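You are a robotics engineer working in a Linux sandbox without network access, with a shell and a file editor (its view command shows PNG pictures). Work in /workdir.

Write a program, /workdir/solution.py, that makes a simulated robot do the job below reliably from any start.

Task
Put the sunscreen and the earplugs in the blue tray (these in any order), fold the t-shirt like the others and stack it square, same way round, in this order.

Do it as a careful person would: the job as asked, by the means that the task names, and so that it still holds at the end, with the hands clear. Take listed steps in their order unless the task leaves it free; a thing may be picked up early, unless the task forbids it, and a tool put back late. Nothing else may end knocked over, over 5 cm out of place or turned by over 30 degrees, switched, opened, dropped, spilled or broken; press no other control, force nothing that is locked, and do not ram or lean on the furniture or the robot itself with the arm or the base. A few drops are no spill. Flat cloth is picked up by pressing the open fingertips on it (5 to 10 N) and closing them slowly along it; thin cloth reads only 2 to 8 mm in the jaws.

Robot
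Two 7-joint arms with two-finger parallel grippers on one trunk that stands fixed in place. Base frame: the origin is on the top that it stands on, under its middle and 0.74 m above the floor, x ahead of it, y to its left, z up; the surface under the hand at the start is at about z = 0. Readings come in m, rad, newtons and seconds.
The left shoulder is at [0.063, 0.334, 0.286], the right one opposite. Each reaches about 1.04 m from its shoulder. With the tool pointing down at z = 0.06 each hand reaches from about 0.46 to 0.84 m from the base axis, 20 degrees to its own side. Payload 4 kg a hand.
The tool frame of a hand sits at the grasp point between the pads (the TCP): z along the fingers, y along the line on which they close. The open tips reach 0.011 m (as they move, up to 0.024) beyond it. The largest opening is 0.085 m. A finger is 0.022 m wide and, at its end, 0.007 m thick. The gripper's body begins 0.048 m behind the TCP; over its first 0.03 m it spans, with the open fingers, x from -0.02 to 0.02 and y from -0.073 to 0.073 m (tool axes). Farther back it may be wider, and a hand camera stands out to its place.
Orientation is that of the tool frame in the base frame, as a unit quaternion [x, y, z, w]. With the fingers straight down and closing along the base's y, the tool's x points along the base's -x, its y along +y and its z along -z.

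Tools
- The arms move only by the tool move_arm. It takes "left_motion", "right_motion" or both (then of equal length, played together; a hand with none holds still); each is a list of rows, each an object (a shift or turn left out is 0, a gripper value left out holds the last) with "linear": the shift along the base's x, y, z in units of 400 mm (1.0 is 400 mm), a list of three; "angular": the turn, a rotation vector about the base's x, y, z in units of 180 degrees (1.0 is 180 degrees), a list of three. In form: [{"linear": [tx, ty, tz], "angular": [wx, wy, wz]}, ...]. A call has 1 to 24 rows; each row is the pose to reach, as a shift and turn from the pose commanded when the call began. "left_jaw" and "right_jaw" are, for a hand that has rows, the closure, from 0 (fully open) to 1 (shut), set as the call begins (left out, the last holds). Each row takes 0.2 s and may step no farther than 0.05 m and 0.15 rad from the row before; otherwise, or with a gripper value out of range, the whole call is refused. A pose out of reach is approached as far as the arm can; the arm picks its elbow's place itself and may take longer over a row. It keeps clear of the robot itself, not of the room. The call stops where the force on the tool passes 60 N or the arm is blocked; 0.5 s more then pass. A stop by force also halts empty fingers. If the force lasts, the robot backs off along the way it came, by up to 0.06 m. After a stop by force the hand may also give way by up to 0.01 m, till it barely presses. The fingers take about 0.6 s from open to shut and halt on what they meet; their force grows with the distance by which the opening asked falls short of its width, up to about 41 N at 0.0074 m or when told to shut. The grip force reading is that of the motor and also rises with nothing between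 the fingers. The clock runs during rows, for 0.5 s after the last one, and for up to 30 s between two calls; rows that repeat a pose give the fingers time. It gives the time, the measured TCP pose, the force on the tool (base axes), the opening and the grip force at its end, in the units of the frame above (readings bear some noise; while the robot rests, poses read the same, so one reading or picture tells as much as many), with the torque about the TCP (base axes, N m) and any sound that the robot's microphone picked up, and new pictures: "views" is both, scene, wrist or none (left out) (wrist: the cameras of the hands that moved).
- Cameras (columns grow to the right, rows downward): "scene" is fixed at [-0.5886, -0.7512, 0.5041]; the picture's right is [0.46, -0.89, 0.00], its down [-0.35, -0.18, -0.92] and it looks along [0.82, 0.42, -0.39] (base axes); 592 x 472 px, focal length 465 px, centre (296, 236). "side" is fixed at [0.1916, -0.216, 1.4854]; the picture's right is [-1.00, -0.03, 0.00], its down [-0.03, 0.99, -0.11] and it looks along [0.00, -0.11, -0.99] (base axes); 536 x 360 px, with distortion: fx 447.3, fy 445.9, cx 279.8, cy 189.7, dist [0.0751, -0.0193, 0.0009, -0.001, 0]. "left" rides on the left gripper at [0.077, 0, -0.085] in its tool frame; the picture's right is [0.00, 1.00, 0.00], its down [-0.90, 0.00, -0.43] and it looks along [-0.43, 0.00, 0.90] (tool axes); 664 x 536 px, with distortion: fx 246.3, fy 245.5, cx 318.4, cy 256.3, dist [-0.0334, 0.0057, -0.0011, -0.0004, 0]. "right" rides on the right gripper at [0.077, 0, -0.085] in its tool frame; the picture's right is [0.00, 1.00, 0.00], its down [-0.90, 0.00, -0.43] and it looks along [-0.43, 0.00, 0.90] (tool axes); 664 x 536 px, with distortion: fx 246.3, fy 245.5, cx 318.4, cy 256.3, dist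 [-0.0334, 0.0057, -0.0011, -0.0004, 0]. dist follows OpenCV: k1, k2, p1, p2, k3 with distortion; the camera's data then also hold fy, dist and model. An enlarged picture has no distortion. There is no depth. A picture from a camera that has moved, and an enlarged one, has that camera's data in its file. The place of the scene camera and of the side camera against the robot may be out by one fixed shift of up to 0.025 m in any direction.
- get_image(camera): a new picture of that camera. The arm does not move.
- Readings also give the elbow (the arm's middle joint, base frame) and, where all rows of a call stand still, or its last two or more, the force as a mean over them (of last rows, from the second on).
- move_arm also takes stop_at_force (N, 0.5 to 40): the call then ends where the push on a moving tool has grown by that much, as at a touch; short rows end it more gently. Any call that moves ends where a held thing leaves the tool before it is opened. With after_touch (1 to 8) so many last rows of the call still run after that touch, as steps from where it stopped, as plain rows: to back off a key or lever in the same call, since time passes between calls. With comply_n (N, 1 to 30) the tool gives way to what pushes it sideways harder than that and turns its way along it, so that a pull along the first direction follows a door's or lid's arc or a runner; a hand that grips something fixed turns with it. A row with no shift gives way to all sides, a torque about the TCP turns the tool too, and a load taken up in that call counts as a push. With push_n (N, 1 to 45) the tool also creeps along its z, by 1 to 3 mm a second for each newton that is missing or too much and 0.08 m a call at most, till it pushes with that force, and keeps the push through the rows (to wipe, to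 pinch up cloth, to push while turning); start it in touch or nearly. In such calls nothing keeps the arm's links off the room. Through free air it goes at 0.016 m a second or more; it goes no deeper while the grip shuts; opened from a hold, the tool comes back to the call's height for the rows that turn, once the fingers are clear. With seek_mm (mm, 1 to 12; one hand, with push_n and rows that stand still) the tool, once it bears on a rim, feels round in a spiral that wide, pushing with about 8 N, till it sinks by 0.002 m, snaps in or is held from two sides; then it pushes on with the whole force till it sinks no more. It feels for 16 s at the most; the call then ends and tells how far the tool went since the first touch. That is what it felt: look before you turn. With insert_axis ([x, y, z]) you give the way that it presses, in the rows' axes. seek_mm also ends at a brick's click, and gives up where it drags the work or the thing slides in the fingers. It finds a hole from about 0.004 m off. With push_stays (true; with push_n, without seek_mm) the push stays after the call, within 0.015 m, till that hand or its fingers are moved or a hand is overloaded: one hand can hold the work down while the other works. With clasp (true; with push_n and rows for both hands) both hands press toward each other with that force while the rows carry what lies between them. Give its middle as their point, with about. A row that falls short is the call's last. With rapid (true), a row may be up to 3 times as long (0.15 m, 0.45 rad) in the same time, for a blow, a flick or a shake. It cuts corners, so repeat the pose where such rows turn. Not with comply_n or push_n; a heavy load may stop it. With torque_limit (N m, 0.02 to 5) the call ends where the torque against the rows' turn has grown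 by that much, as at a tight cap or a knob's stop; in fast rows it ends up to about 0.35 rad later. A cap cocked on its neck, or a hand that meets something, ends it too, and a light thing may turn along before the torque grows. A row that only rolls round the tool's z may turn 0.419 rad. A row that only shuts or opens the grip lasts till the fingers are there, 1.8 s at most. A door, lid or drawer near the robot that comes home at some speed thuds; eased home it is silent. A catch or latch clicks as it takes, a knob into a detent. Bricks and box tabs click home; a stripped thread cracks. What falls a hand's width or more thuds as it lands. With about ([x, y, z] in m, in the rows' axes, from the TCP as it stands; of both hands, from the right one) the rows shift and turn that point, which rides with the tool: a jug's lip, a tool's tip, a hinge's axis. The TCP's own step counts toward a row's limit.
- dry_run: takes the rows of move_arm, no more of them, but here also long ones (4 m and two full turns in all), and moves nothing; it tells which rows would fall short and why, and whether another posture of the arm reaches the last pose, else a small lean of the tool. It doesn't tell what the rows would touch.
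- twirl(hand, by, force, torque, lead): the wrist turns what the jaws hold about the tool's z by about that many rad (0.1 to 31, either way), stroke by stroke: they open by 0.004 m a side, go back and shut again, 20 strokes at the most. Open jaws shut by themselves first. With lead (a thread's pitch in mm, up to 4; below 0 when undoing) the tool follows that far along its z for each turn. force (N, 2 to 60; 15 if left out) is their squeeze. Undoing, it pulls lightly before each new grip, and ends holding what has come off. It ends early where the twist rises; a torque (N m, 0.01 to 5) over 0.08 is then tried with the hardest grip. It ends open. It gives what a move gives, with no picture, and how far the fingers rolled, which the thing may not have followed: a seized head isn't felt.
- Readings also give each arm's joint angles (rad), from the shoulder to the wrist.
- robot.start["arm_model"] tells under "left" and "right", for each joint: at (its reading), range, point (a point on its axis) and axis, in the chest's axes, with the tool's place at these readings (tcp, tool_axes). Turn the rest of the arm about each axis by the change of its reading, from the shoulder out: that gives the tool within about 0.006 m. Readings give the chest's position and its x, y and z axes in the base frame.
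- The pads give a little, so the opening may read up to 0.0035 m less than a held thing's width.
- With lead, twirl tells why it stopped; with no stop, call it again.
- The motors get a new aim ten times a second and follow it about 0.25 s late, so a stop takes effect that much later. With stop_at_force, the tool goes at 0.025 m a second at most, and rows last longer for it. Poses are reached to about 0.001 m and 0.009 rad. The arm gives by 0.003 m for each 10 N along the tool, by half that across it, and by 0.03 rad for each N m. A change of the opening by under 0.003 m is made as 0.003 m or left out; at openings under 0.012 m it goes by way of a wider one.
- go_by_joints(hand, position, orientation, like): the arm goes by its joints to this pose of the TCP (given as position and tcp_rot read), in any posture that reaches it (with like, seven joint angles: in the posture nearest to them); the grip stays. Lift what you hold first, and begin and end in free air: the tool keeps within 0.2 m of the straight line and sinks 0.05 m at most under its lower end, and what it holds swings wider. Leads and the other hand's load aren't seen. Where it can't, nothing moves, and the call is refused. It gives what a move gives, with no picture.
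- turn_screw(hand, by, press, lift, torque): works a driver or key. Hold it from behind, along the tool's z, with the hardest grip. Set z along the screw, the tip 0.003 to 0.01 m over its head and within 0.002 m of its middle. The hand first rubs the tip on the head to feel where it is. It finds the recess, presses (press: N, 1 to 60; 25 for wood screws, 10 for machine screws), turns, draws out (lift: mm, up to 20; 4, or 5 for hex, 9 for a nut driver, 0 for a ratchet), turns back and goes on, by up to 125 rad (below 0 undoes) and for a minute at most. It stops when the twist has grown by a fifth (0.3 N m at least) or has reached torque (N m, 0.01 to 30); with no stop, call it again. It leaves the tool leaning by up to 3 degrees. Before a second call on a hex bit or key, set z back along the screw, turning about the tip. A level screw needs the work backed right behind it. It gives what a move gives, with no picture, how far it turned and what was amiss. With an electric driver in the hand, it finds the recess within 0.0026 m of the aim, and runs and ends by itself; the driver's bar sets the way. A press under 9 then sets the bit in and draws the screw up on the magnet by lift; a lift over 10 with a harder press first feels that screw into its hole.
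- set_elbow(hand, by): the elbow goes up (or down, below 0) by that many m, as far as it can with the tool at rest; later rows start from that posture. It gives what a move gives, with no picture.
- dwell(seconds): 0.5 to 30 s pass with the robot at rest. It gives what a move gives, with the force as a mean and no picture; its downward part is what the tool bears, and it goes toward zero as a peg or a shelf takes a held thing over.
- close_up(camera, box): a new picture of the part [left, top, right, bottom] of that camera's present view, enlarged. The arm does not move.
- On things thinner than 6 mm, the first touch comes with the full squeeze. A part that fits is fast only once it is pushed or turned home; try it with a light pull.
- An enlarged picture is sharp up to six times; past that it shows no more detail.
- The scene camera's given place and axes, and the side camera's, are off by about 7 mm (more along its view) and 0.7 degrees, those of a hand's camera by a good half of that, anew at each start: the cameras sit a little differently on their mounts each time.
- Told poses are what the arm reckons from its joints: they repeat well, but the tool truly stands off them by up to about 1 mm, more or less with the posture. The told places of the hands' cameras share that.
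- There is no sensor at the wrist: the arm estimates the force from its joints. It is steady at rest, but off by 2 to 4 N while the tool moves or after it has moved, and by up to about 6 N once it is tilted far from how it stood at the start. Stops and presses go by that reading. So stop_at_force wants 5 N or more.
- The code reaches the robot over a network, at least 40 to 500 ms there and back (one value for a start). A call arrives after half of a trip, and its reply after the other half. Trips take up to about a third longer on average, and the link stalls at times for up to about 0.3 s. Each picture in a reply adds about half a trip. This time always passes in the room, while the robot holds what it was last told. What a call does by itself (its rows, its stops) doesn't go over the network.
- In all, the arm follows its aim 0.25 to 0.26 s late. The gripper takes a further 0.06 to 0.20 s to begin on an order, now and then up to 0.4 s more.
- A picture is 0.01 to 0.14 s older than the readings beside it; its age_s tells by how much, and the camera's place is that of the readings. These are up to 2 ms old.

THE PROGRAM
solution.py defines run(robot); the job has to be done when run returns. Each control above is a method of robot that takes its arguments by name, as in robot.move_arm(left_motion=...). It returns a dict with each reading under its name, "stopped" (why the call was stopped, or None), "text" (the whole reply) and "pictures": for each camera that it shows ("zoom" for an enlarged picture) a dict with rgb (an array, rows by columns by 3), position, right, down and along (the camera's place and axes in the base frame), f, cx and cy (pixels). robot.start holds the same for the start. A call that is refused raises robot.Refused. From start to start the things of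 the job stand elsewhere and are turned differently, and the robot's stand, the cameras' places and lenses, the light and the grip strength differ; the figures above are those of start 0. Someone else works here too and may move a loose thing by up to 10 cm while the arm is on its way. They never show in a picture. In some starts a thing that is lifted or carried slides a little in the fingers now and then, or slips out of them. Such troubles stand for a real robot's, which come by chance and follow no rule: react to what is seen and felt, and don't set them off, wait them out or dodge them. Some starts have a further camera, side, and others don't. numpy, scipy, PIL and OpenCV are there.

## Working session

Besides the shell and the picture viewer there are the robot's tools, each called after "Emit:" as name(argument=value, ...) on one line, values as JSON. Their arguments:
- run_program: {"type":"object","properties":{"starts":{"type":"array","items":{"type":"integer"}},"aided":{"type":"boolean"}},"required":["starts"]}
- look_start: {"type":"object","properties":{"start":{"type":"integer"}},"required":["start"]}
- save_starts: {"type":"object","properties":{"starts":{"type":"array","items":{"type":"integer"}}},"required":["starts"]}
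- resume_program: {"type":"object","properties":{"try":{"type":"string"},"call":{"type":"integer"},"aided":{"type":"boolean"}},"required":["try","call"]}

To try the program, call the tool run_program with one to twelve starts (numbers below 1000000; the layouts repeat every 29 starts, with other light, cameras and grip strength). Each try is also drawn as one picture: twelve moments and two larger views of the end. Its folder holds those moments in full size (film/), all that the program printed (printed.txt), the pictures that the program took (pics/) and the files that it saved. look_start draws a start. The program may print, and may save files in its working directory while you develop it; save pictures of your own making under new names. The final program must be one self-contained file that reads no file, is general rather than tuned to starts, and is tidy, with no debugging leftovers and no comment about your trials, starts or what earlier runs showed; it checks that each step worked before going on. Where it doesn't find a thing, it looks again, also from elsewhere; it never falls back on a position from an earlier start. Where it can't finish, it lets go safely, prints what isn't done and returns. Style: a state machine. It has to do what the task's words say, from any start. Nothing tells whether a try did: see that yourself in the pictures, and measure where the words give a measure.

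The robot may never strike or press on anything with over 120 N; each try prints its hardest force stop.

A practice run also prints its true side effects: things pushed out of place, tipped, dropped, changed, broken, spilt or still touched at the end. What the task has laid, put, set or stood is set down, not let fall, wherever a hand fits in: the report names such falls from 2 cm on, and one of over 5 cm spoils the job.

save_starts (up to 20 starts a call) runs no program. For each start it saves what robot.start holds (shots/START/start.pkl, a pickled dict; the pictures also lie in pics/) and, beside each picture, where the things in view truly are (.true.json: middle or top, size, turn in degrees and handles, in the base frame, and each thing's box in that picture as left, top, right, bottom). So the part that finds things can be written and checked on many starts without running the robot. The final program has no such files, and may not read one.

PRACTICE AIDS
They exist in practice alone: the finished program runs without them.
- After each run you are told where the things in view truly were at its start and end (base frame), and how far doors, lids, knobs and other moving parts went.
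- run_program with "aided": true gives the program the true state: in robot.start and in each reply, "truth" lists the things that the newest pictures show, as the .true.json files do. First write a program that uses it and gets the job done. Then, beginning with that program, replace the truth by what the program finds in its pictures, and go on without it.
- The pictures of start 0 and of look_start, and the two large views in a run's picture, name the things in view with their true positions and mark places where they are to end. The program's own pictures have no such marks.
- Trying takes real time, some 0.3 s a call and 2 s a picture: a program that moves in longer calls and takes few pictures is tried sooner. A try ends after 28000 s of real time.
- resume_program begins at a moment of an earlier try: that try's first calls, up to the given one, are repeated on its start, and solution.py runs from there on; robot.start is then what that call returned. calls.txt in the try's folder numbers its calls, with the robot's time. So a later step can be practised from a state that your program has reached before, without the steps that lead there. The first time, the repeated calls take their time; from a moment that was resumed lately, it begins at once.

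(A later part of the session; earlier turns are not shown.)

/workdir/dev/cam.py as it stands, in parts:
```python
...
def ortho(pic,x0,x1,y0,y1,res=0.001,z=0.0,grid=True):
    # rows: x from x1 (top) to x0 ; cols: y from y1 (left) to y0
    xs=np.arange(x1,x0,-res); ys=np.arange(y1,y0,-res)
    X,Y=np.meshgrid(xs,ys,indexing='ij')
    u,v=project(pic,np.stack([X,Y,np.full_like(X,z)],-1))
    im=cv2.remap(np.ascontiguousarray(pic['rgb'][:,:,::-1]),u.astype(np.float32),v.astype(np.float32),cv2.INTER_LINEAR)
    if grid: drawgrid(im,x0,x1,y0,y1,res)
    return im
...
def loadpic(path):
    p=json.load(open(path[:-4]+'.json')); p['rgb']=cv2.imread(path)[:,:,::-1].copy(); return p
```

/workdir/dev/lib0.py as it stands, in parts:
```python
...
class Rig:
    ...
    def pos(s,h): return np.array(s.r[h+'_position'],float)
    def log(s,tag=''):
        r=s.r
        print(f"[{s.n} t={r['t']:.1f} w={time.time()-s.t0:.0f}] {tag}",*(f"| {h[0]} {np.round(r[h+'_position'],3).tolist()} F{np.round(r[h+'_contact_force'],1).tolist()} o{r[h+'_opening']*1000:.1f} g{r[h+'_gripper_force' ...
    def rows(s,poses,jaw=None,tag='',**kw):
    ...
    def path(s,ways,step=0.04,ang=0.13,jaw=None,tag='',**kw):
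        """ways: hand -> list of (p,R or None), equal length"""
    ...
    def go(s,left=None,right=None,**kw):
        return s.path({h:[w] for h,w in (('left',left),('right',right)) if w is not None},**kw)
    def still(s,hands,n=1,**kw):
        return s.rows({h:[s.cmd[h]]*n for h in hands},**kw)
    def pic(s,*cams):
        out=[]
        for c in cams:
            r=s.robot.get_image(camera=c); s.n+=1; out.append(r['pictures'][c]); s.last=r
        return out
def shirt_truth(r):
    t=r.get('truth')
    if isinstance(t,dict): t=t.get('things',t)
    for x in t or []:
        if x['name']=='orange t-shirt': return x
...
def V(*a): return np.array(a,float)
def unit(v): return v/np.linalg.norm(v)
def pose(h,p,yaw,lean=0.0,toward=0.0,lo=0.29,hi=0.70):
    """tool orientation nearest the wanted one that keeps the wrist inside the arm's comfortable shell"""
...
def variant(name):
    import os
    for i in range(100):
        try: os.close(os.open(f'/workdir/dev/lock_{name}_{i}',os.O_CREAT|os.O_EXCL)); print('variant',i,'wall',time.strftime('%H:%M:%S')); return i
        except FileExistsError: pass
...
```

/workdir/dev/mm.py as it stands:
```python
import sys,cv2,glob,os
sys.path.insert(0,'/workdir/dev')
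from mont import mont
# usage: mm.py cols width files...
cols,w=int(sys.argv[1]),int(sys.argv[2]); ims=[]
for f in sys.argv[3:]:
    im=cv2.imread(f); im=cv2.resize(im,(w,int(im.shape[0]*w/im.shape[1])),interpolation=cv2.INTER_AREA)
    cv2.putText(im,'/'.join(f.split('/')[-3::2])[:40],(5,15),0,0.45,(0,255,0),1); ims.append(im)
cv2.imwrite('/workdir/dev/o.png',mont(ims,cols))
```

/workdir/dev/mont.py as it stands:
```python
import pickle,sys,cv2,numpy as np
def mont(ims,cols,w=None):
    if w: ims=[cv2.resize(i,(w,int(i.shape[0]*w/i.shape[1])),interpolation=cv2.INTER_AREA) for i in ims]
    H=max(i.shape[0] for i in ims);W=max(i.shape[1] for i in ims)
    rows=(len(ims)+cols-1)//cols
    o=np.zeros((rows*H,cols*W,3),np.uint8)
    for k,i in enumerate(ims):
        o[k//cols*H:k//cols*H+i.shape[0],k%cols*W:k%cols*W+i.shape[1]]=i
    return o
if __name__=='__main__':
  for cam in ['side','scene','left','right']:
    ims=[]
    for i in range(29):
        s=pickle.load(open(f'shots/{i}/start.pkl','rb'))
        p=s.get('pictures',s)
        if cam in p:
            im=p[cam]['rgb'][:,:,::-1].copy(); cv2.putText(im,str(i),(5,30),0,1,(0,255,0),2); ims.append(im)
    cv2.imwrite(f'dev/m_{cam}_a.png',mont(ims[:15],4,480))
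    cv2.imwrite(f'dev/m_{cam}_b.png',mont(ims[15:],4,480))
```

Emit:
run_program(starts=[19,48,77], aided=true)

```text
start 19: the program ran to its end; ended at 32 s after 12 calls; force stops 0; side effects: none; picture: runs/005_start19/film.png
truly, at the start (base frame, m): sunscreen middle [0.114, 0.041, 0.056], turned 114.0 degrees; blue tray top [0.44, -0.43, 0.004], turned 90.0 degrees; earplugs middle [-0.006, -0.23, 0.023], turned -112.0 degrees; orange t-shirt middle [0.413, 0.034, 0.011], its own corners (two of the hem, then the upper outer ends) [[0.65, -0.242, 0.002], [0.612, 0.234, 0.001], [0.286, 0.397, 0.009], [0.34, -0.291, 0.001]], the middle of its top edge [0.215, 0.062, 0.002], 65% lying open; blue tray middle [0.44, -0.43, 0.02], turned 90.0 degrees
truly, at the end (base frame, m): sunscreen middle [0.114, 0.041, 0.056], turned 114.0 degrees; blue tray top [0.44, -0.43, 0.004], turned 90.0 degrees; earplugs middle [-0.006, -0.23, 0.023], turned -112.0 degrees; orange t-shirt middle [0.432, -0.015, 0.006], its own corners (two of the hem, then the upper outer ends) [[0.323, 0.355, 0.005], [0.614, 0.266, 0.002], [0.713, -0.172, -0.007], [0.427, -0.152, 0.031]], the middle of its top edge [0.363, -0.314, 0.002], 77% lying open
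-0.148, 0.027] F[-2.5, 1.2, 7.5] o2.3 g21 | r [0.251, -0.078, 0.026] F[-0.5, 0.0, 7.6] o3.0 g21 
[5 t=12.5 w=66] lift | l [0.665, -0.076, 0.212] F[0.1, 0.3, -0.9] o2.3 g21 | r [0.235, -0.061, 0.181] F[0.5, 0.2, -0.6] o3.0 g21 
{'name': 'orange t-shirt', 'centre': [0.402, 0.041, 0.031], 'corners': [[0.238, 0.371, 0.009], [0.25, -0.193, 0.003], [0.693, -0.078, 0.175], [0.63, 0.219, 0.026]], 'top_z': 0.201, 'own_corners': [[0.691, -0.066, 0.107], [0.629, 0.216, 0.001], [0.238, 0.371, 0.009], [0.243, -0.167, 0.001]], 'lies_open': 0.64, 'neck': [0.171, 0.017, 0.068]}
[6 t=16.5 w=108] stretch 0.62 | l [0.599, 0.359, 0.542] F[1.7, 0.8, 0.0] o2.3 g21 | r [0.601, -0.26, 0.541] F[-0.3, 2.1, -0.7] o2.7 g21 
{'name': 'orange t-shirt', 'centre': [0.618, -0.01, 0.315], 'corners': [[0.595, -0.316, 0.313], [0.6, -0.316, 0.468], [0.622, 0.379, 0.505], [0.608, 0.378, 0.528]], 'top_z': 0.531, 'own_corners': [[0.627, 0.361, 0.437], [0.624, 0.257, 0.145], [0.617, -0.169, 0.03], [0.658, -0.17, 0.323]], 'lies_open': 0.16, 'neck': [0.609, -0.298, 0.391]}
[7 t=18.0 w=127] stretch 0.635 | l [0.6, 0.366, 0.541] F[0.3, -0.7, 0.3] o2.3 g21 | r [0.6, -0.267, 0.54] F[1.0, 2.4, -1.0] o2.7 g21 
{'name': 'orange t-shirt', 'centre': [0.615, -0.01, 0.319], 'corners': [[0.577, -0.316, 0.314], [0.594, -0.32, 0.468], [0.622, 0.385, 0.505], [0.609, 0.385, 0.528]], 'top_z': 0.531, 'own_corners': [[0.626, 0.365, 0.437], [0.626, 0.257, 0.147], [0.588, -0.168, 0.032], [0.662, -0.165, 0.329]], 'lies_open': 0.17, 'neck': [0.6, -0.302, 0.39]}
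[8 t=22.9 w=170] lay | l [0.44, 0.366, 0.201] F[0.2, -0.7, 1.6] o2.3 g20 | r [0.44, -0.268, 0.2] F[-1.3, 3.5, -0.6] o2.7 g21 
[9 t=25.9 w=199] lay | l [0.25, 0.366, 0.036] F[0.1, -0.9, 0.4] o2.3 g21 | r [0.25, -0.267, 0.036] F[-0.3, 1.4, 0.5] o2.7 g21 
[10 t=27.5 w=215] open | l [0.25, 0.366, 0.036] F[-0.1, 0.4, 0.2] o34.6 g0 | r [0.25, -0.267, 0.036] F[-0.7, 0.2, -0.1] o33.4 g0 
[11 t=29.0 w=224]  | l [0.249, 0.396, 0.138] F[0.6, 0.1, 1.0] o34.6 g0 | r [0.25, -0.298, 0.136] F[-0.2, 0.4, -2.3] o33.4 g0 
[12 t=31.4 w=229]  | l [0.42, 0.332, 0.391] F[0.3, -0.1, 1.4] o85.1 g0 | r [0.42, -0.117, 0.39] F[0.5, 0.8, 0.6] o85.1 g0 
{'name': 'orange t-shirt', 'centre': [0.432, -0.015, 0.006], 'corners': [[0.233, 0.375, 0.013], [0.234, -0.292, 0.017], [0.705, -0.18, 0.001], [0.673, 0.228, 0.012]], 'top_z': 0.039, 'own_corners': [[0.323, 0.355, 0.005], [0.614, 0.266, 0.002], [0.713, -0.172, -0.007], [0.427, -0.152, 0.031]], 'lies_open': 0.77, 'neck': [0.363, -0.314, 0.002]}

start 48: the program ran to its end; ended at 31 s after 12 calls; force stops 0; side effects: none; picture: runs/005_start48/film.png
truly, at the start (base frame, m): sunscreen middle [0.114, 0.041, 0.056], turned 114.0 degrees; blue tray top [0.44, -0.43, 0.004], turned 90.0 degrees; earplugs middle [-0.006, -0.23, 0.023], turned -112.0 degrees; orange t-shirt middle [0.413, 0.034, 0.011], its own corners (two of the hem, then the upper outer ends) [[0.65, -0.242, 0.002], [0.612, 0.234, 0.001], [0.286, 0.397, 0.009], [0.34, -0.291, 0.001]], the middle of its top edge [0.215, 0.062, 0.002], 65% lying open; blue tray middle [0.44, -0.43, 0.02], turned 90.0 degrees
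truly, at the end (base frame, m): sunscreen middle [0.114, 0.041, 0.056], turned 114.0 degrees; blue tray top [0.44, -0.43, 0.004], turned 90.0 degrees; earplugs middle [-0.006, -0.23, 0.023], turned -112.0 degrees; orange t-shirt middle [0.528, -0.014, 0.009], its own corners (two of the hem, then the upper outer ends) [[0.581, 0.356, 0.002], [0.542, 0.266, 0.002], [0.588, -0.158, 0.001], [0.476, -0.163, 0.016]], the middle of its top edge [0.531, -0.32, 0.003], 52% lying open; folded orange t-shirt middle [0.434, 0.6, 0.029], turned 87.0 degrees
7] F[-0.7, 0.4, 8.5] o2.0 g41 | r [0.251, -0.079, 0.026] F[-0.7, 0.3, 6.4] o2.7 g40 
[5 t=10.4 w=51] lift | l [0.662, -0.077, 0.211] F[1.0, -3.0, -2.5] o2.0 g41 | r [0.236, -0.059, 0.186] F[-1.2, 0.7, -0.4] o2.7 g41 
{'name': 'orange t-shirt', 'centre': [0.402, 0.041, 0.032], 'corners': [[0.169, -0.032, 0.137], [0.555, -0.171, 0.035], [0.646, 0.196, 0.002], [0.255, 0.39, 0.005]], 'top_z': 0.2, 'own_corners': [[0.695, -0.091, 0.106], [0.629, 0.216, 0.001], [0.237, 0.371, 0.009], [0.247, -0.154, 0.001]], 'lies_open': 0.64, 'neck': [0.171, 0.019, 0.074]}
[6 t=14.2 w=87] stretch 0.62 | l [0.601, 0.36, 0.54] F[-0.2, -1.5, 0.3] o2.0 g41 | r [0.6, -0.261, 0.541] F[-0.9, 3.0, -1.4] o2.7 g41 
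{'name': 'orange t-shirt', 'centre': [0.617, -0.011, 0.317], 'corners': [[0.609, 0.383, 0.527], [0.591, -0.317, 0.316], [0.602, -0.319, 0.472], [0.623, 0.38, 0.504]], 'top_z': 0.53, 'own_corners': [[0.628, 0.36, 0.436], [0.611, 0.253, 0.145], [0.617, -0.171, 0.033], [0.66, -0.169, 0.326]], 'lies_open': 0.16, 'neck': [0.607, -0.299, 0.394]}
[7 t=15.4 w=97] stretch 0.635 | l [0.601, 0.367, 0.54] F[0.2, -4.0, -1.3] o2.0 g41 | r [0.6, -0.267, 0.54] F[-0.4, 3.4, -1.4] o2.7 g41 
{'name': 'orange t-shirt', 'centre': [0.615, -0.011, 0.321], 'corners': [[0.576, -0.316, 0.317], [0.597, -0.323, 0.472], [0.623, 0.386, 0.504], [0.609, 0.39, 0.527]], 'top_z': 0.53, 'own_corners': [[0.627, 0.365, 0.437], [0.621, 0.255, 0.146], [0.59, -0.17, 0.034], [0.663, -0.164, 0.332]], 'lies_open': 0.17, 'neck': [0.6, -0.303, 0.393]}
[8 t=19.1 w=137] lay | l [0.361, 0.368, 0.314] F[0.7, -1.7, 0.0] o2.0 g41 | r [0.36, -0.267, 0.315] F[0.7, 2.5, -0.1] o2.3 g41 
[9 t=23.6 w=178] lay | l [0.656, 0.368, 0.035] F[0.4, -3.9, -0.4] o2.0 g41 | r [0.656, -0.267, 0.035] F[-1.1, 2.3, -0.2] o2.3 g41 
[10 t=25.0 w=190] open | l [0.655, 0.368, 0.035] F[-0.1, -3.2, -1.5] o33.9 g0 | r [0.655, -0.267, 0.036] F[-0.4, 0.9, -0.8] o34.3 g0 
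[11 t=27.1 w=195]  | l [0.656, 0.398, 0.134] F[1.8, -1.7, 0.6] o33.9 g0 | r [0.655, -0.297, 0.136] F[0.8, 1.0, -0.7] o34.3 g0 
[12 t=30.4 w=202]  | l [0.422, 0.334, 0.391] F[-0.2, 0.6, 1.4] o85.0 g0 | r [0.42, -0.117, 0.391] F[-1.6, 1.0, 0.7] o84.6 g0 
{'name': 'orange t-shirt', 'centre': [0.528, -0.014, 0.009], 'corners': [[0.429, 0.343, 0.01], [0.406, -0.29, 0.017], [0.664, -0.286, 0.014], [0.666, 0.372, 0.015]], 'top_z': 0.038, 'own_corners': [[0.581, 0.356, 0.002], [0.542, 0.266, 0.002], [0.588, -0.158, 0.001], [0.476, -0.163, 0.016]], 'lies_open': 0.52, 'neck': [0.531, -0.32, 0.003]}

start 77: the program ran to its end; ended at 19 s after 6 calls; force stops 0; side effects: none; picture: runs/005_start77/film.png
truly, at the start (base frame, m): sunscreen middle [0.114, 0.041, 0.056], turned 114.0 degrees; blue tray top [0.44, -0.43, 0.004], turned 90.0 degrees; earplugs middle [-0.006, -0.23, 0.023], turned -112.0 degrees; orange t-shirt middle [0.413, 0.034, 0.011], its own corners (two of the hem, then the upper outer ends) [[0.65, -0.242, 0.002], [0.612, 0.234, 0.001], [0.286, 0.397, 0.009], [0.34, -0.291, 0.001]], the middle of its top edge [0.215, 0.062, 0.002], 65% lying open; blue tray middle [0.44, -0.43, 0.02], turned 90.0 degrees
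truly, at the end (base frame, m): sunscreen middle [0.114, 0.041, 0.056], turned 114.0 degrees; blue tray top [0.44, -0.43, 0.004], turned 90.0 degrees; earplugs middle [-0.006, -0.23, 0.023], turned -112.0 degrees; orange t-shirt middle [0.413, 0.034, 0.011], its own corners (two of the hem, then the upper outer ends) [[0.65, -0.242, 0.002], [0.612, 0.234, 0.001], [0.286, 0.397, 0.009], [0.34, -0.291, 0.001]], the middle of its top edge [0.215, 0.062, 0.002], 65% lying open; folded orange t-shirt middle [0.434, 0.6, 0.029], turned 86.0 degrees; folded orange t-shirt middle [0.44, 0.605, 0.01], turned 84.0 degrees; blue tray middle [0.44, -0.43, 0.02], turned 90.0 degrees
.413, 0.034, 0.011], 'corners': [[0.286, 0.397, 0.009], [0.349, -0.301, 0.002], [0.65, -0.242, 0.002], [0.616, 0.241, 0.026]], 'top_z': 0.04, 'own_corners': [[0.65, -0.242, 0.002], [0.612, 0.234, 0.001], [0.286, 0.397, 0.009], [0.34, -0.291, 0.001]], 'lies_open': 0.65, 'neck': [0.215, 0.062, 0.002]}, {'name': 'folded orange t-shirt', 'centre': [0.434, 0.6, 0.029], 'size': [0.286, 0.372, 0.02], 'yaw': 86.0, 'tilt': 0, 'foot_top_z': [0.02, 0.039]}, {'name': 'blue tray', 'centre': [0.44, -0.43, 0.02], 'size': [0.17, 0.22, 0.04], 'yaw': 90.0, 'tilt': 0, 'foot_top_z': [0.0, 0.04]}]
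[2 t=5.7 w=7]  | l [0.446, 0.655, 0.257] F[0.6, -0.1, 2.5] o0.0 g18 | r [0.481, -0.563, 0.307] F[0.3, 0.7, -0.1] o85.2 g0 
[3 t=6.9 w=10]  | l [0.442, 0.679, 0.228] F[0.7, -0.1, 1.6] o0.0 g18 | r [0.481, -0.564, 0.307] F[0.3, 0.7, 0.4] o85.2 g0 
[4 t=15.3 w=19]  | l [0.422, 0.68, 0.058] F[-0.6, 0.4, 3.3] o0.0 g13 | r [0.481, -0.564, 0.307] F[0.2, 0.6, 0.3] o85.2 g0 stopped in row 14 (left hand): the force on the tool changed by as much as was asked; the commanded pose now lies on the row's line, as far along as the tool got
[5 t=17.0 w=21]  | l [0.422, 0.709, 0.156] F[-0.5, -0.5, 1.7] o0.0 g18 | r [0.481, -0.564, 0.307] F[0.3, 0.7, 0.4] o85.2 g0 
[6 t=18.8 w=24]  | l [0.44, 0.646, 0.258] F[0.2, 1.4, 1.4] o0.0 g18 | r [0.481, -0.564, 0.307] F[0.4, 0.6, 0.6] o85.2 g0 
[{'name': 'sunscreen', 'centre': [0.114, 0.041, 0.056], 'size': [0.042, 0.042, 0.112], 'yaw': 114.0, 'tilt': 0, 'foot_top_z': [0.0, 0.112]}, {'name': 'blue tray', 'top': [0.44, -0.43, 0.004], 'size': [0.16, 0.21], 'yaw': 90.0}, {'name': 'earplugs', 'centre': [-0.006, -0.23, 0.023], 'size': [0.051, 0.051, 0.046], 'yaw': -112.0, 'tilt': 0, 'foot_top_z': [0.0, 0.046]}, {'name': 'orange t-shirt', 'centre': [0.413, 0.034, 0.011], 'corners': [[0.286, 0.397, 0.009], [0.349, -0.301, 0.002], [0.65, -0.242, 0.002], [0.616, 0.241, 0.026]], 'top_z': 0.04, 'own_corners': [[0.65, -0.242, 0.002], [0.612, 0.234, 0.001], [0.286, 0.397, 0.009], [0.34, -0.291, 0.001]], 'lies_open': 0.65, 'neck': [0.215, 0.062, 0.002]}, {'name': 'folded orange t-shirt', 'centre': [0.434, 0.6, 0.029], 'size': [0.286, 0.372, 0.02], 'yaw': 86.0, 'tilt': 0, 'foot_top_z': [0.02, 0.039]}, {'name': 'folded orange t-shirt', 'centre': [0.44, 0.605, 0.01], 'size': [0.286, 0.372, 0.02], 'yaw': 84.0, 'tilt': 0, 'foot_top_z': [0.0, 0.02]}, {'name': 'blue tray',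 'centre': [0.44, -0.43, 0.02], 'size': [0.17, 0.22, 0.04], 'yaw': 90.0, 'tilt': 0, 'foot_top_z': [0.0, 0.04]}]
```

```bash
cd /workdir; for s in 19 48 77; do head -7 runs/005_start$s/printed.txt | cut -c1-330; ls runs/005_start$s/pics | grep png | tr '\n' ' '; echo; done; cd runs; python3 ../dev/mm.py 4 480 005_start19/pics/*[1-9]*_scene.png 005_start48/pics/*[1-9]*_scene.png; cp ../dev/o.png ../dev/o1.png
```

```text
variant 0 wall 23:33:14
[1 t=4.9 w=7] above | l [0.627, -0.147, 0.09] F[1.4, 0.5, 1.7] o34.6 g0 | r [0.25, -0.079, 0.09] F[-0.5, -0.8, -0.9] o34.6 g0 
[2 t=6.6 w=10] near | l [0.627, -0.147, 0.03] F[0.5, 0.5, 1.4] o34.6 g0 | r [0.25, -0.079, 0.03] F[-1.3, 0.9, 0.5] o34.6 g0 
[3 t=8.2 w=23] press | l [0.627, -0.148, 0.028] F[-2.7, 0.3, 5.7] o35.0 g1 | r [0.25, -0.079, 0.025] F[-1.6, -0.4, 9.2] o35.0 g0 
[4 t=10.7 w=47] close | l [0.628, -0.148, 0.027] F[-2.5, 1.2, 7.5] o2.3 g21 | r [0.251, -0.078, 0.026] F[-0.5, 0.0, 7.6] o3.0 g21 
[5 t=12.5 w=66] lift | l [0.665, -0.076, 0.212] F[0.1, 0.3, -0.9] o2.3 g21 | r [0.235, -0.061, 0.181] F[0.5, 0.2, -0.6] o3.0 g21 
{'name': 'orange t-shirt', 'centre': [0.402, 0.041, 0.031], 'corners': [[0.238, 0.371, 0.009], [0.25, -0.193, 0.003], [0.693, -0.078, 0.175], [0.63, 0.219, 0.026]], 'top_z': 0.201, 'own_corners': [[0.691, -0.066, 0.107], [0.629, 0.216, 0.001], [0.238, 0.371, 0.009], [0.243, -0.167, 0.001]], 'lies_open': 0.64, 'neck': [0.171, 0.0
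000_left.png 000_right.png 000_scene.png 000_side.png 001_left.png 001_right.png 006_scene.png 007_scene.png 008_scene.png 009_scene.png 010_scene.png 013_left.png 013_right.png 013_scene.png 
variant 1 wall 23:33:14
[1 t=3.8 w=6] above | l [0.626, -0.146, 0.09] F[-0.5, 0.7, -0.5] o34.3 g0 | r [0.25, -0.079, 0.09] F[-0.4, 1.3, -0.1] o33.9 g0 
[2 t=5.2 w=9] near | l [0.626, -0.147, 0.03] F[0.9, -1.5, -1.4] o34.3 g0 | r [0.25, -0.079, 0.029] F[-1.0, 0.8, 0.2] o33.9 g0 
[3 t=6.7 w=19] press | l [0.628, -0.148, 0.027] F[-0.4, -1.1, 6.5] o34.7 g1 | r [0.25, -0.079, 0.025] F[-2.0, 0.4, 8.3] o34.3 g0 
[4 t=8.6 w=34] close | l [0.63, -0.148, 0.027] F[-0.7, 0.4, 8.5] o2.0 g41 | r [0.251, -0.079, 0.026] F[-0.7, 0.3, 6.4] o2.7 g40 
[5 t=10.4 w=51] lift | l [0.662, -0.077, 0.211] F[1.0, -3.0, -2.5] o2.0 g41 | r [0.236, -0.059, 0.186] F[-1.2, 0.7, -0.4] o2.7 g41 
{'name': 'orange t-shirt', 'centre': [0.402, 0.041, 0.032], 'corners': [[0.169, -0.032, 0.137], [0.555, -0.171, 0.035], [0.646, 0.196, 0.002], [0.255, 0.39, 0.005]], 'top_z': 0.2, 'own_corners': [[0.695, -0.091, 0.106], [0.629, 0.216, 0.001], [0.237, 0.371, 0.009], [0.247, -0.154, 0.001]], 'lies_open': 0.64, 'neck': [0.171, 0.01
000_left.png 000_right.png 000_scene.png 000_side.png 001_left.png 001_right.png 006_scene.png 007_scene.png 008_scene.png 009_scene.png 010_scene.png 013_left.png 013_right.png 013_scene.png 
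variant 2 wall 23:33:14
[1 t=3.6 w=5]  | l [0.466, 0.508, 0.339] F[1.3, 0.1, 1.8] o85.2 g0 | r [0.481, -0.563, 0.307] F[0.3, 0.4, 0.0] o85.2 g0 
[{'name': 'sunscreen', 'centre': [0.114, 0.041, 0.056], 'size': [0.042, 0.042, 0.112], 'yaw': 114.0, 'tilt': 0, 'foot_top_z': [0.0, 0.112]}, {'name': 'blue tray', 'top': [0.44, -0.43, 0.004], 'size': [0.16, 0.21], 'yaw': 90.0}, {'name': 'earplugs', 'centre': [-0.006, -0.23, 0.023], 'size': [0.051, 0.051, 0.046], 'yaw': -112.0, '
[2 t=5.7 w=7]  | l [0.446, 0.655, 0.257] F[0.6, -0.1, 2.5] o0.0 g18 | r [0.481, -0.563, 0.307] F[0.3, 0.7, -0.1] o85.2 g0 
[3 t=6.9 w=10]  | l [0.442, 0.679, 0.228] F[0.7, -0.1, 1.6] o0.0 g18 | r [0.481, -0.564, 0.307] F[0.3, 0.7, 0.4] o85.2 g0 
[4 t=15.3 w=19]  | l [0.422, 0.68, 0.058] F[-0.6, 0.4, 3.3] o0.0 g13 | r [0.481, -0.564, 0.307] F[0.2, 0.6, 0.3] o85.2 g0 stopped in row 14 (left hand): the force on the tool changed by as much as was asked; the commanded pose now lies on the row's line, as far along as the tool got
[5 t=17.0 w=21]  | l [0.422, 0.709, 0.156] F[-0.5, -0.5, 1.7] o0.0 g18 | r [0.481, -0.564, 0.307] F[0.3, 0.7, 0.4] o85.2 g0 
000_left.png 000_right.png 000_scene.png 000_side.png 001_left.png 004_left.png 005_left.png 008_left.png 
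```

View /workdir/dev/o1.png

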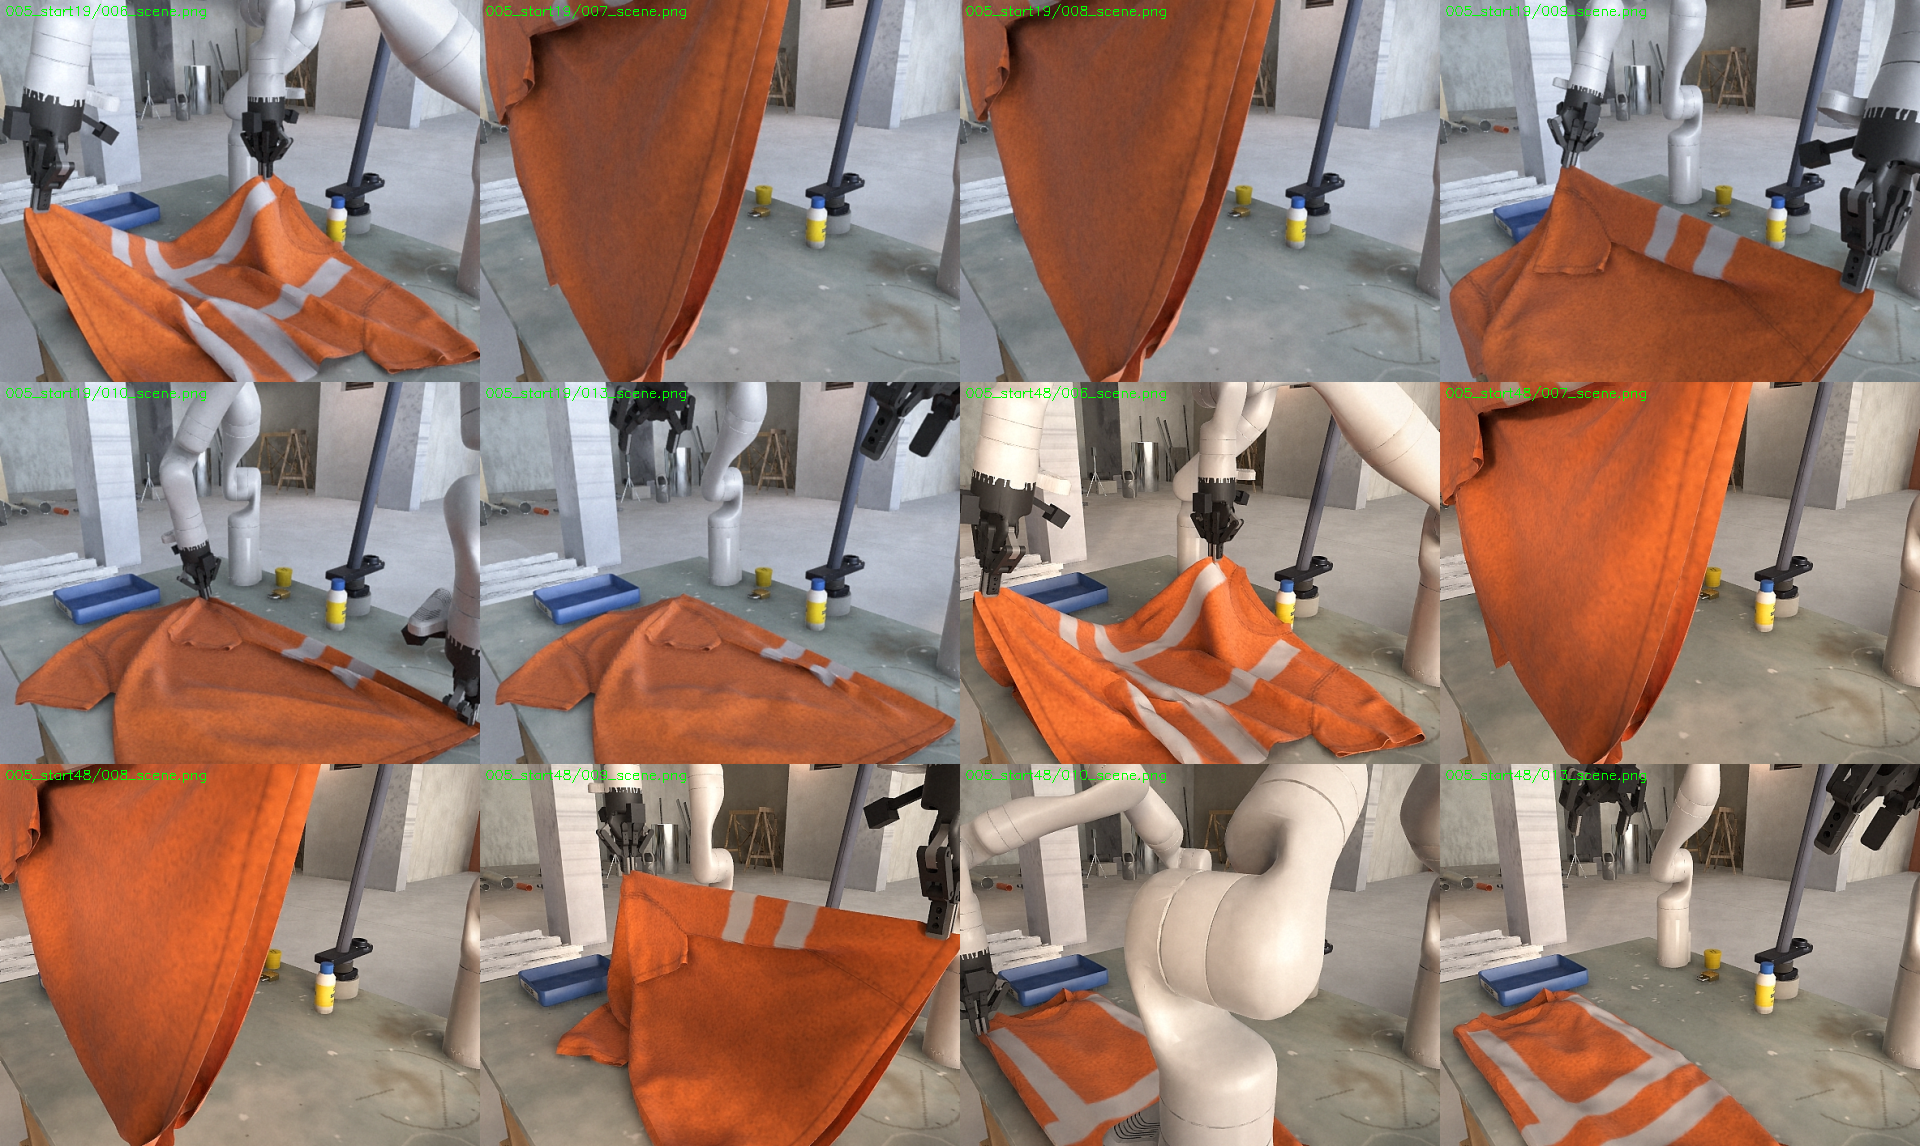

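```bash
cd /workdir; cat > dev/top.py <<'E'
import sys,glob; sys.path.insert(0,'/workdir/dev')
from cam import *; from mont import mont
# usage: top.py x0 x1 y0 y1 res z cols files...
x0,x1,y0,y1,res,z=map(float,sys.argv[1:7]); cols=int(sys.argv[7]); ims=[]
for f in sys.argv[8:]:
    im=ortho(loadpic(f),x0,x1,y0,y1,res,z); cv2.putText(im,'/'.join(f.split('/')[-3::2])[:40],(30,30),0,0.45,(0,255,0),1); ims.append(im)
cv2.imwrite('/workdir/dev/o.png',mont(ims,cols))
E
cd runs; python3 ../dev/top.py 0.1 0.8 -0.45 0.5 0.0012 0.005 2 005_start19/pics/013_{left,right}.png 005_start48/pics/013_{left,right}.png; cat 005_start19/calls.txt
```

```text
1 4.9 s move_arm
2 6.6 s move_arm
3 8.2 s move_arm
4 10.7 s move_arm
5 12.5 s move_arm
6 16.5 s move_arm
7 18.0 s move_arm
8 22.9 s move_arm
9 25.9 s move_arm
10 27.5 s move_arm
11 29.0 s move_arm
12 31.4 s move_arm
```

View /workdir/dev/o.png

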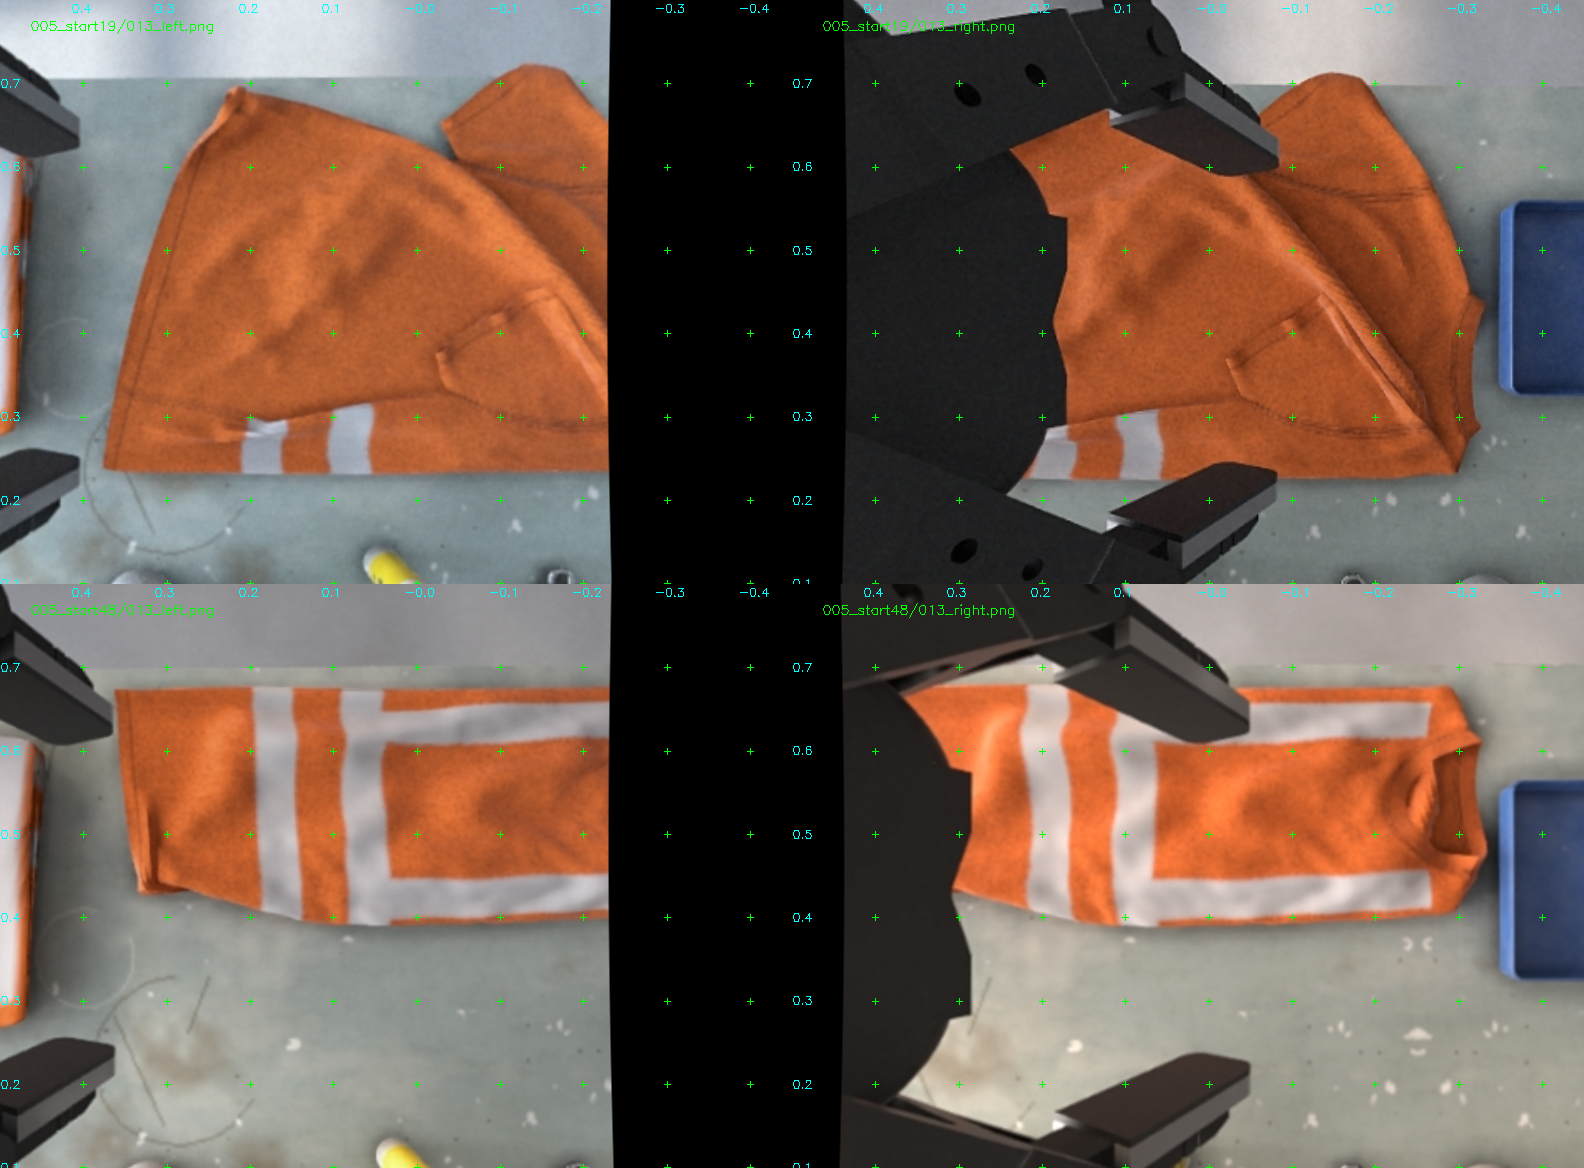

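```bash
cd /workdir; python3 - <<'E'
s=open('dev/lib0.py').read()
s=s.replace("""r['stopped'] or '',flush=True)""","""r['stopped'] or '',*[l for l in r['text'].split('\\n') if not l.startswith(('t:','left_','right_','chest','left joints','right joints','pictures','truth'))],flush=True)""")
open('dev/lib0.py','w').write(s)
E
cat > solution.py <<'E'
import sys; sys.path.insert(0,'/workdir/dev')
from lib0 import *
def J(mm): return 1-mm/85.3
def run(robot):
    k=variant('e3')
    g=Rig(robot)
    T=shirt_truth(robot.start)
    hr,hl=[np.array(c)*[1,1,0] for c in T['own_corners'][:2]]; neck=np.array(T['neck'])*[1,1,0]
    u=unit(hl-hr); v=V(u[1],-u[0],0); yaw=np.degrees(np.arctan2(v[1],v[0]))
    if k==11:
        g.go(left=pose('left',V(0.42,0.3,0.3),100))
        g.go(left=pose('left',V(0.45,0.7,0.4),180),views='wrist')
        g.go(left=pose('left',V(0.43,0.82,0.15),180),jaw={'left':1.0})
        g.go(left=pose('left',V(0.43,0.80,0.029),180),views='wrist')
        g.go(left=pose('left',V(0.43,0.68,0.029),180),step=0.015,stop_at_force=20,views='wrist')
        g.go(left=pose('left',g.pos('left')+V(0,0.03,0.1),180))
        g.go(left=pose('left',V(0.45,0.7,0.4),180),views='wrist')
        return
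    #    kind, opening, force, inset, lean, stages
    P=[('top',60,7,16,0,1),('top',85,10,16,0,1),('top',35,15,16,0,1),('top',60,22,16,0,1),('top',45,3,16,0,1),('top',50,8,16,0,4),
       ('edge',50,7,5,0,1),('edge',36,7,7,0,1),('edge',50,10,5,12,1),('seam',50,7,8,0,1),('top',50,8,3,0,1)][k]
    print(P); kind,op,F,ins,lean,st=P; ins/=1000
    if kind=='seam': pr=hr+u*ins-v*0.016; pl=hl-u*ins-v*0.016
    else: pr=hr+u*0.097-v*ins; pl=hl-u*0.097-v*ins
    y=yaw+(90 if kind=='edge' else 180)
    W=lambda dz,dv=0:dict(left=pose('left',pl+Z*dz+v*dv,y,lean,yaw+180,hi=0.73),right=pose('right',pr+Z*dz+v*dv,y,lean,yaw+180,hi=0.73))
    g.go(left=pose('left',V(0.5,0.15,0.25),80),right=pose('right',V(0.5,-0.3,0.25),80),step=0.048,ang=0.148)
    g.go(**W(0.09),jaw={h:J(op) for h in H},tag='above',step=0.048,ang=0.148)
    g.go(**W(0.031),tag='near')
    g.still(H,6,push_n=F,tag='press',views='wrist')
    for i in range(1,st+1):
        g.still(H,1,push_n=F,jaw={h:J(op*(1-i/st)) for h in H},tag='close')
    g.pic('left','right')
    g.go(**W(0.15,-0.03),tag='lift',views='both',step=0.03)
    g.go(**W(0.3,-0.08),tag='lift',views='both',step=0.045)
E
```

```text
(no output)
```

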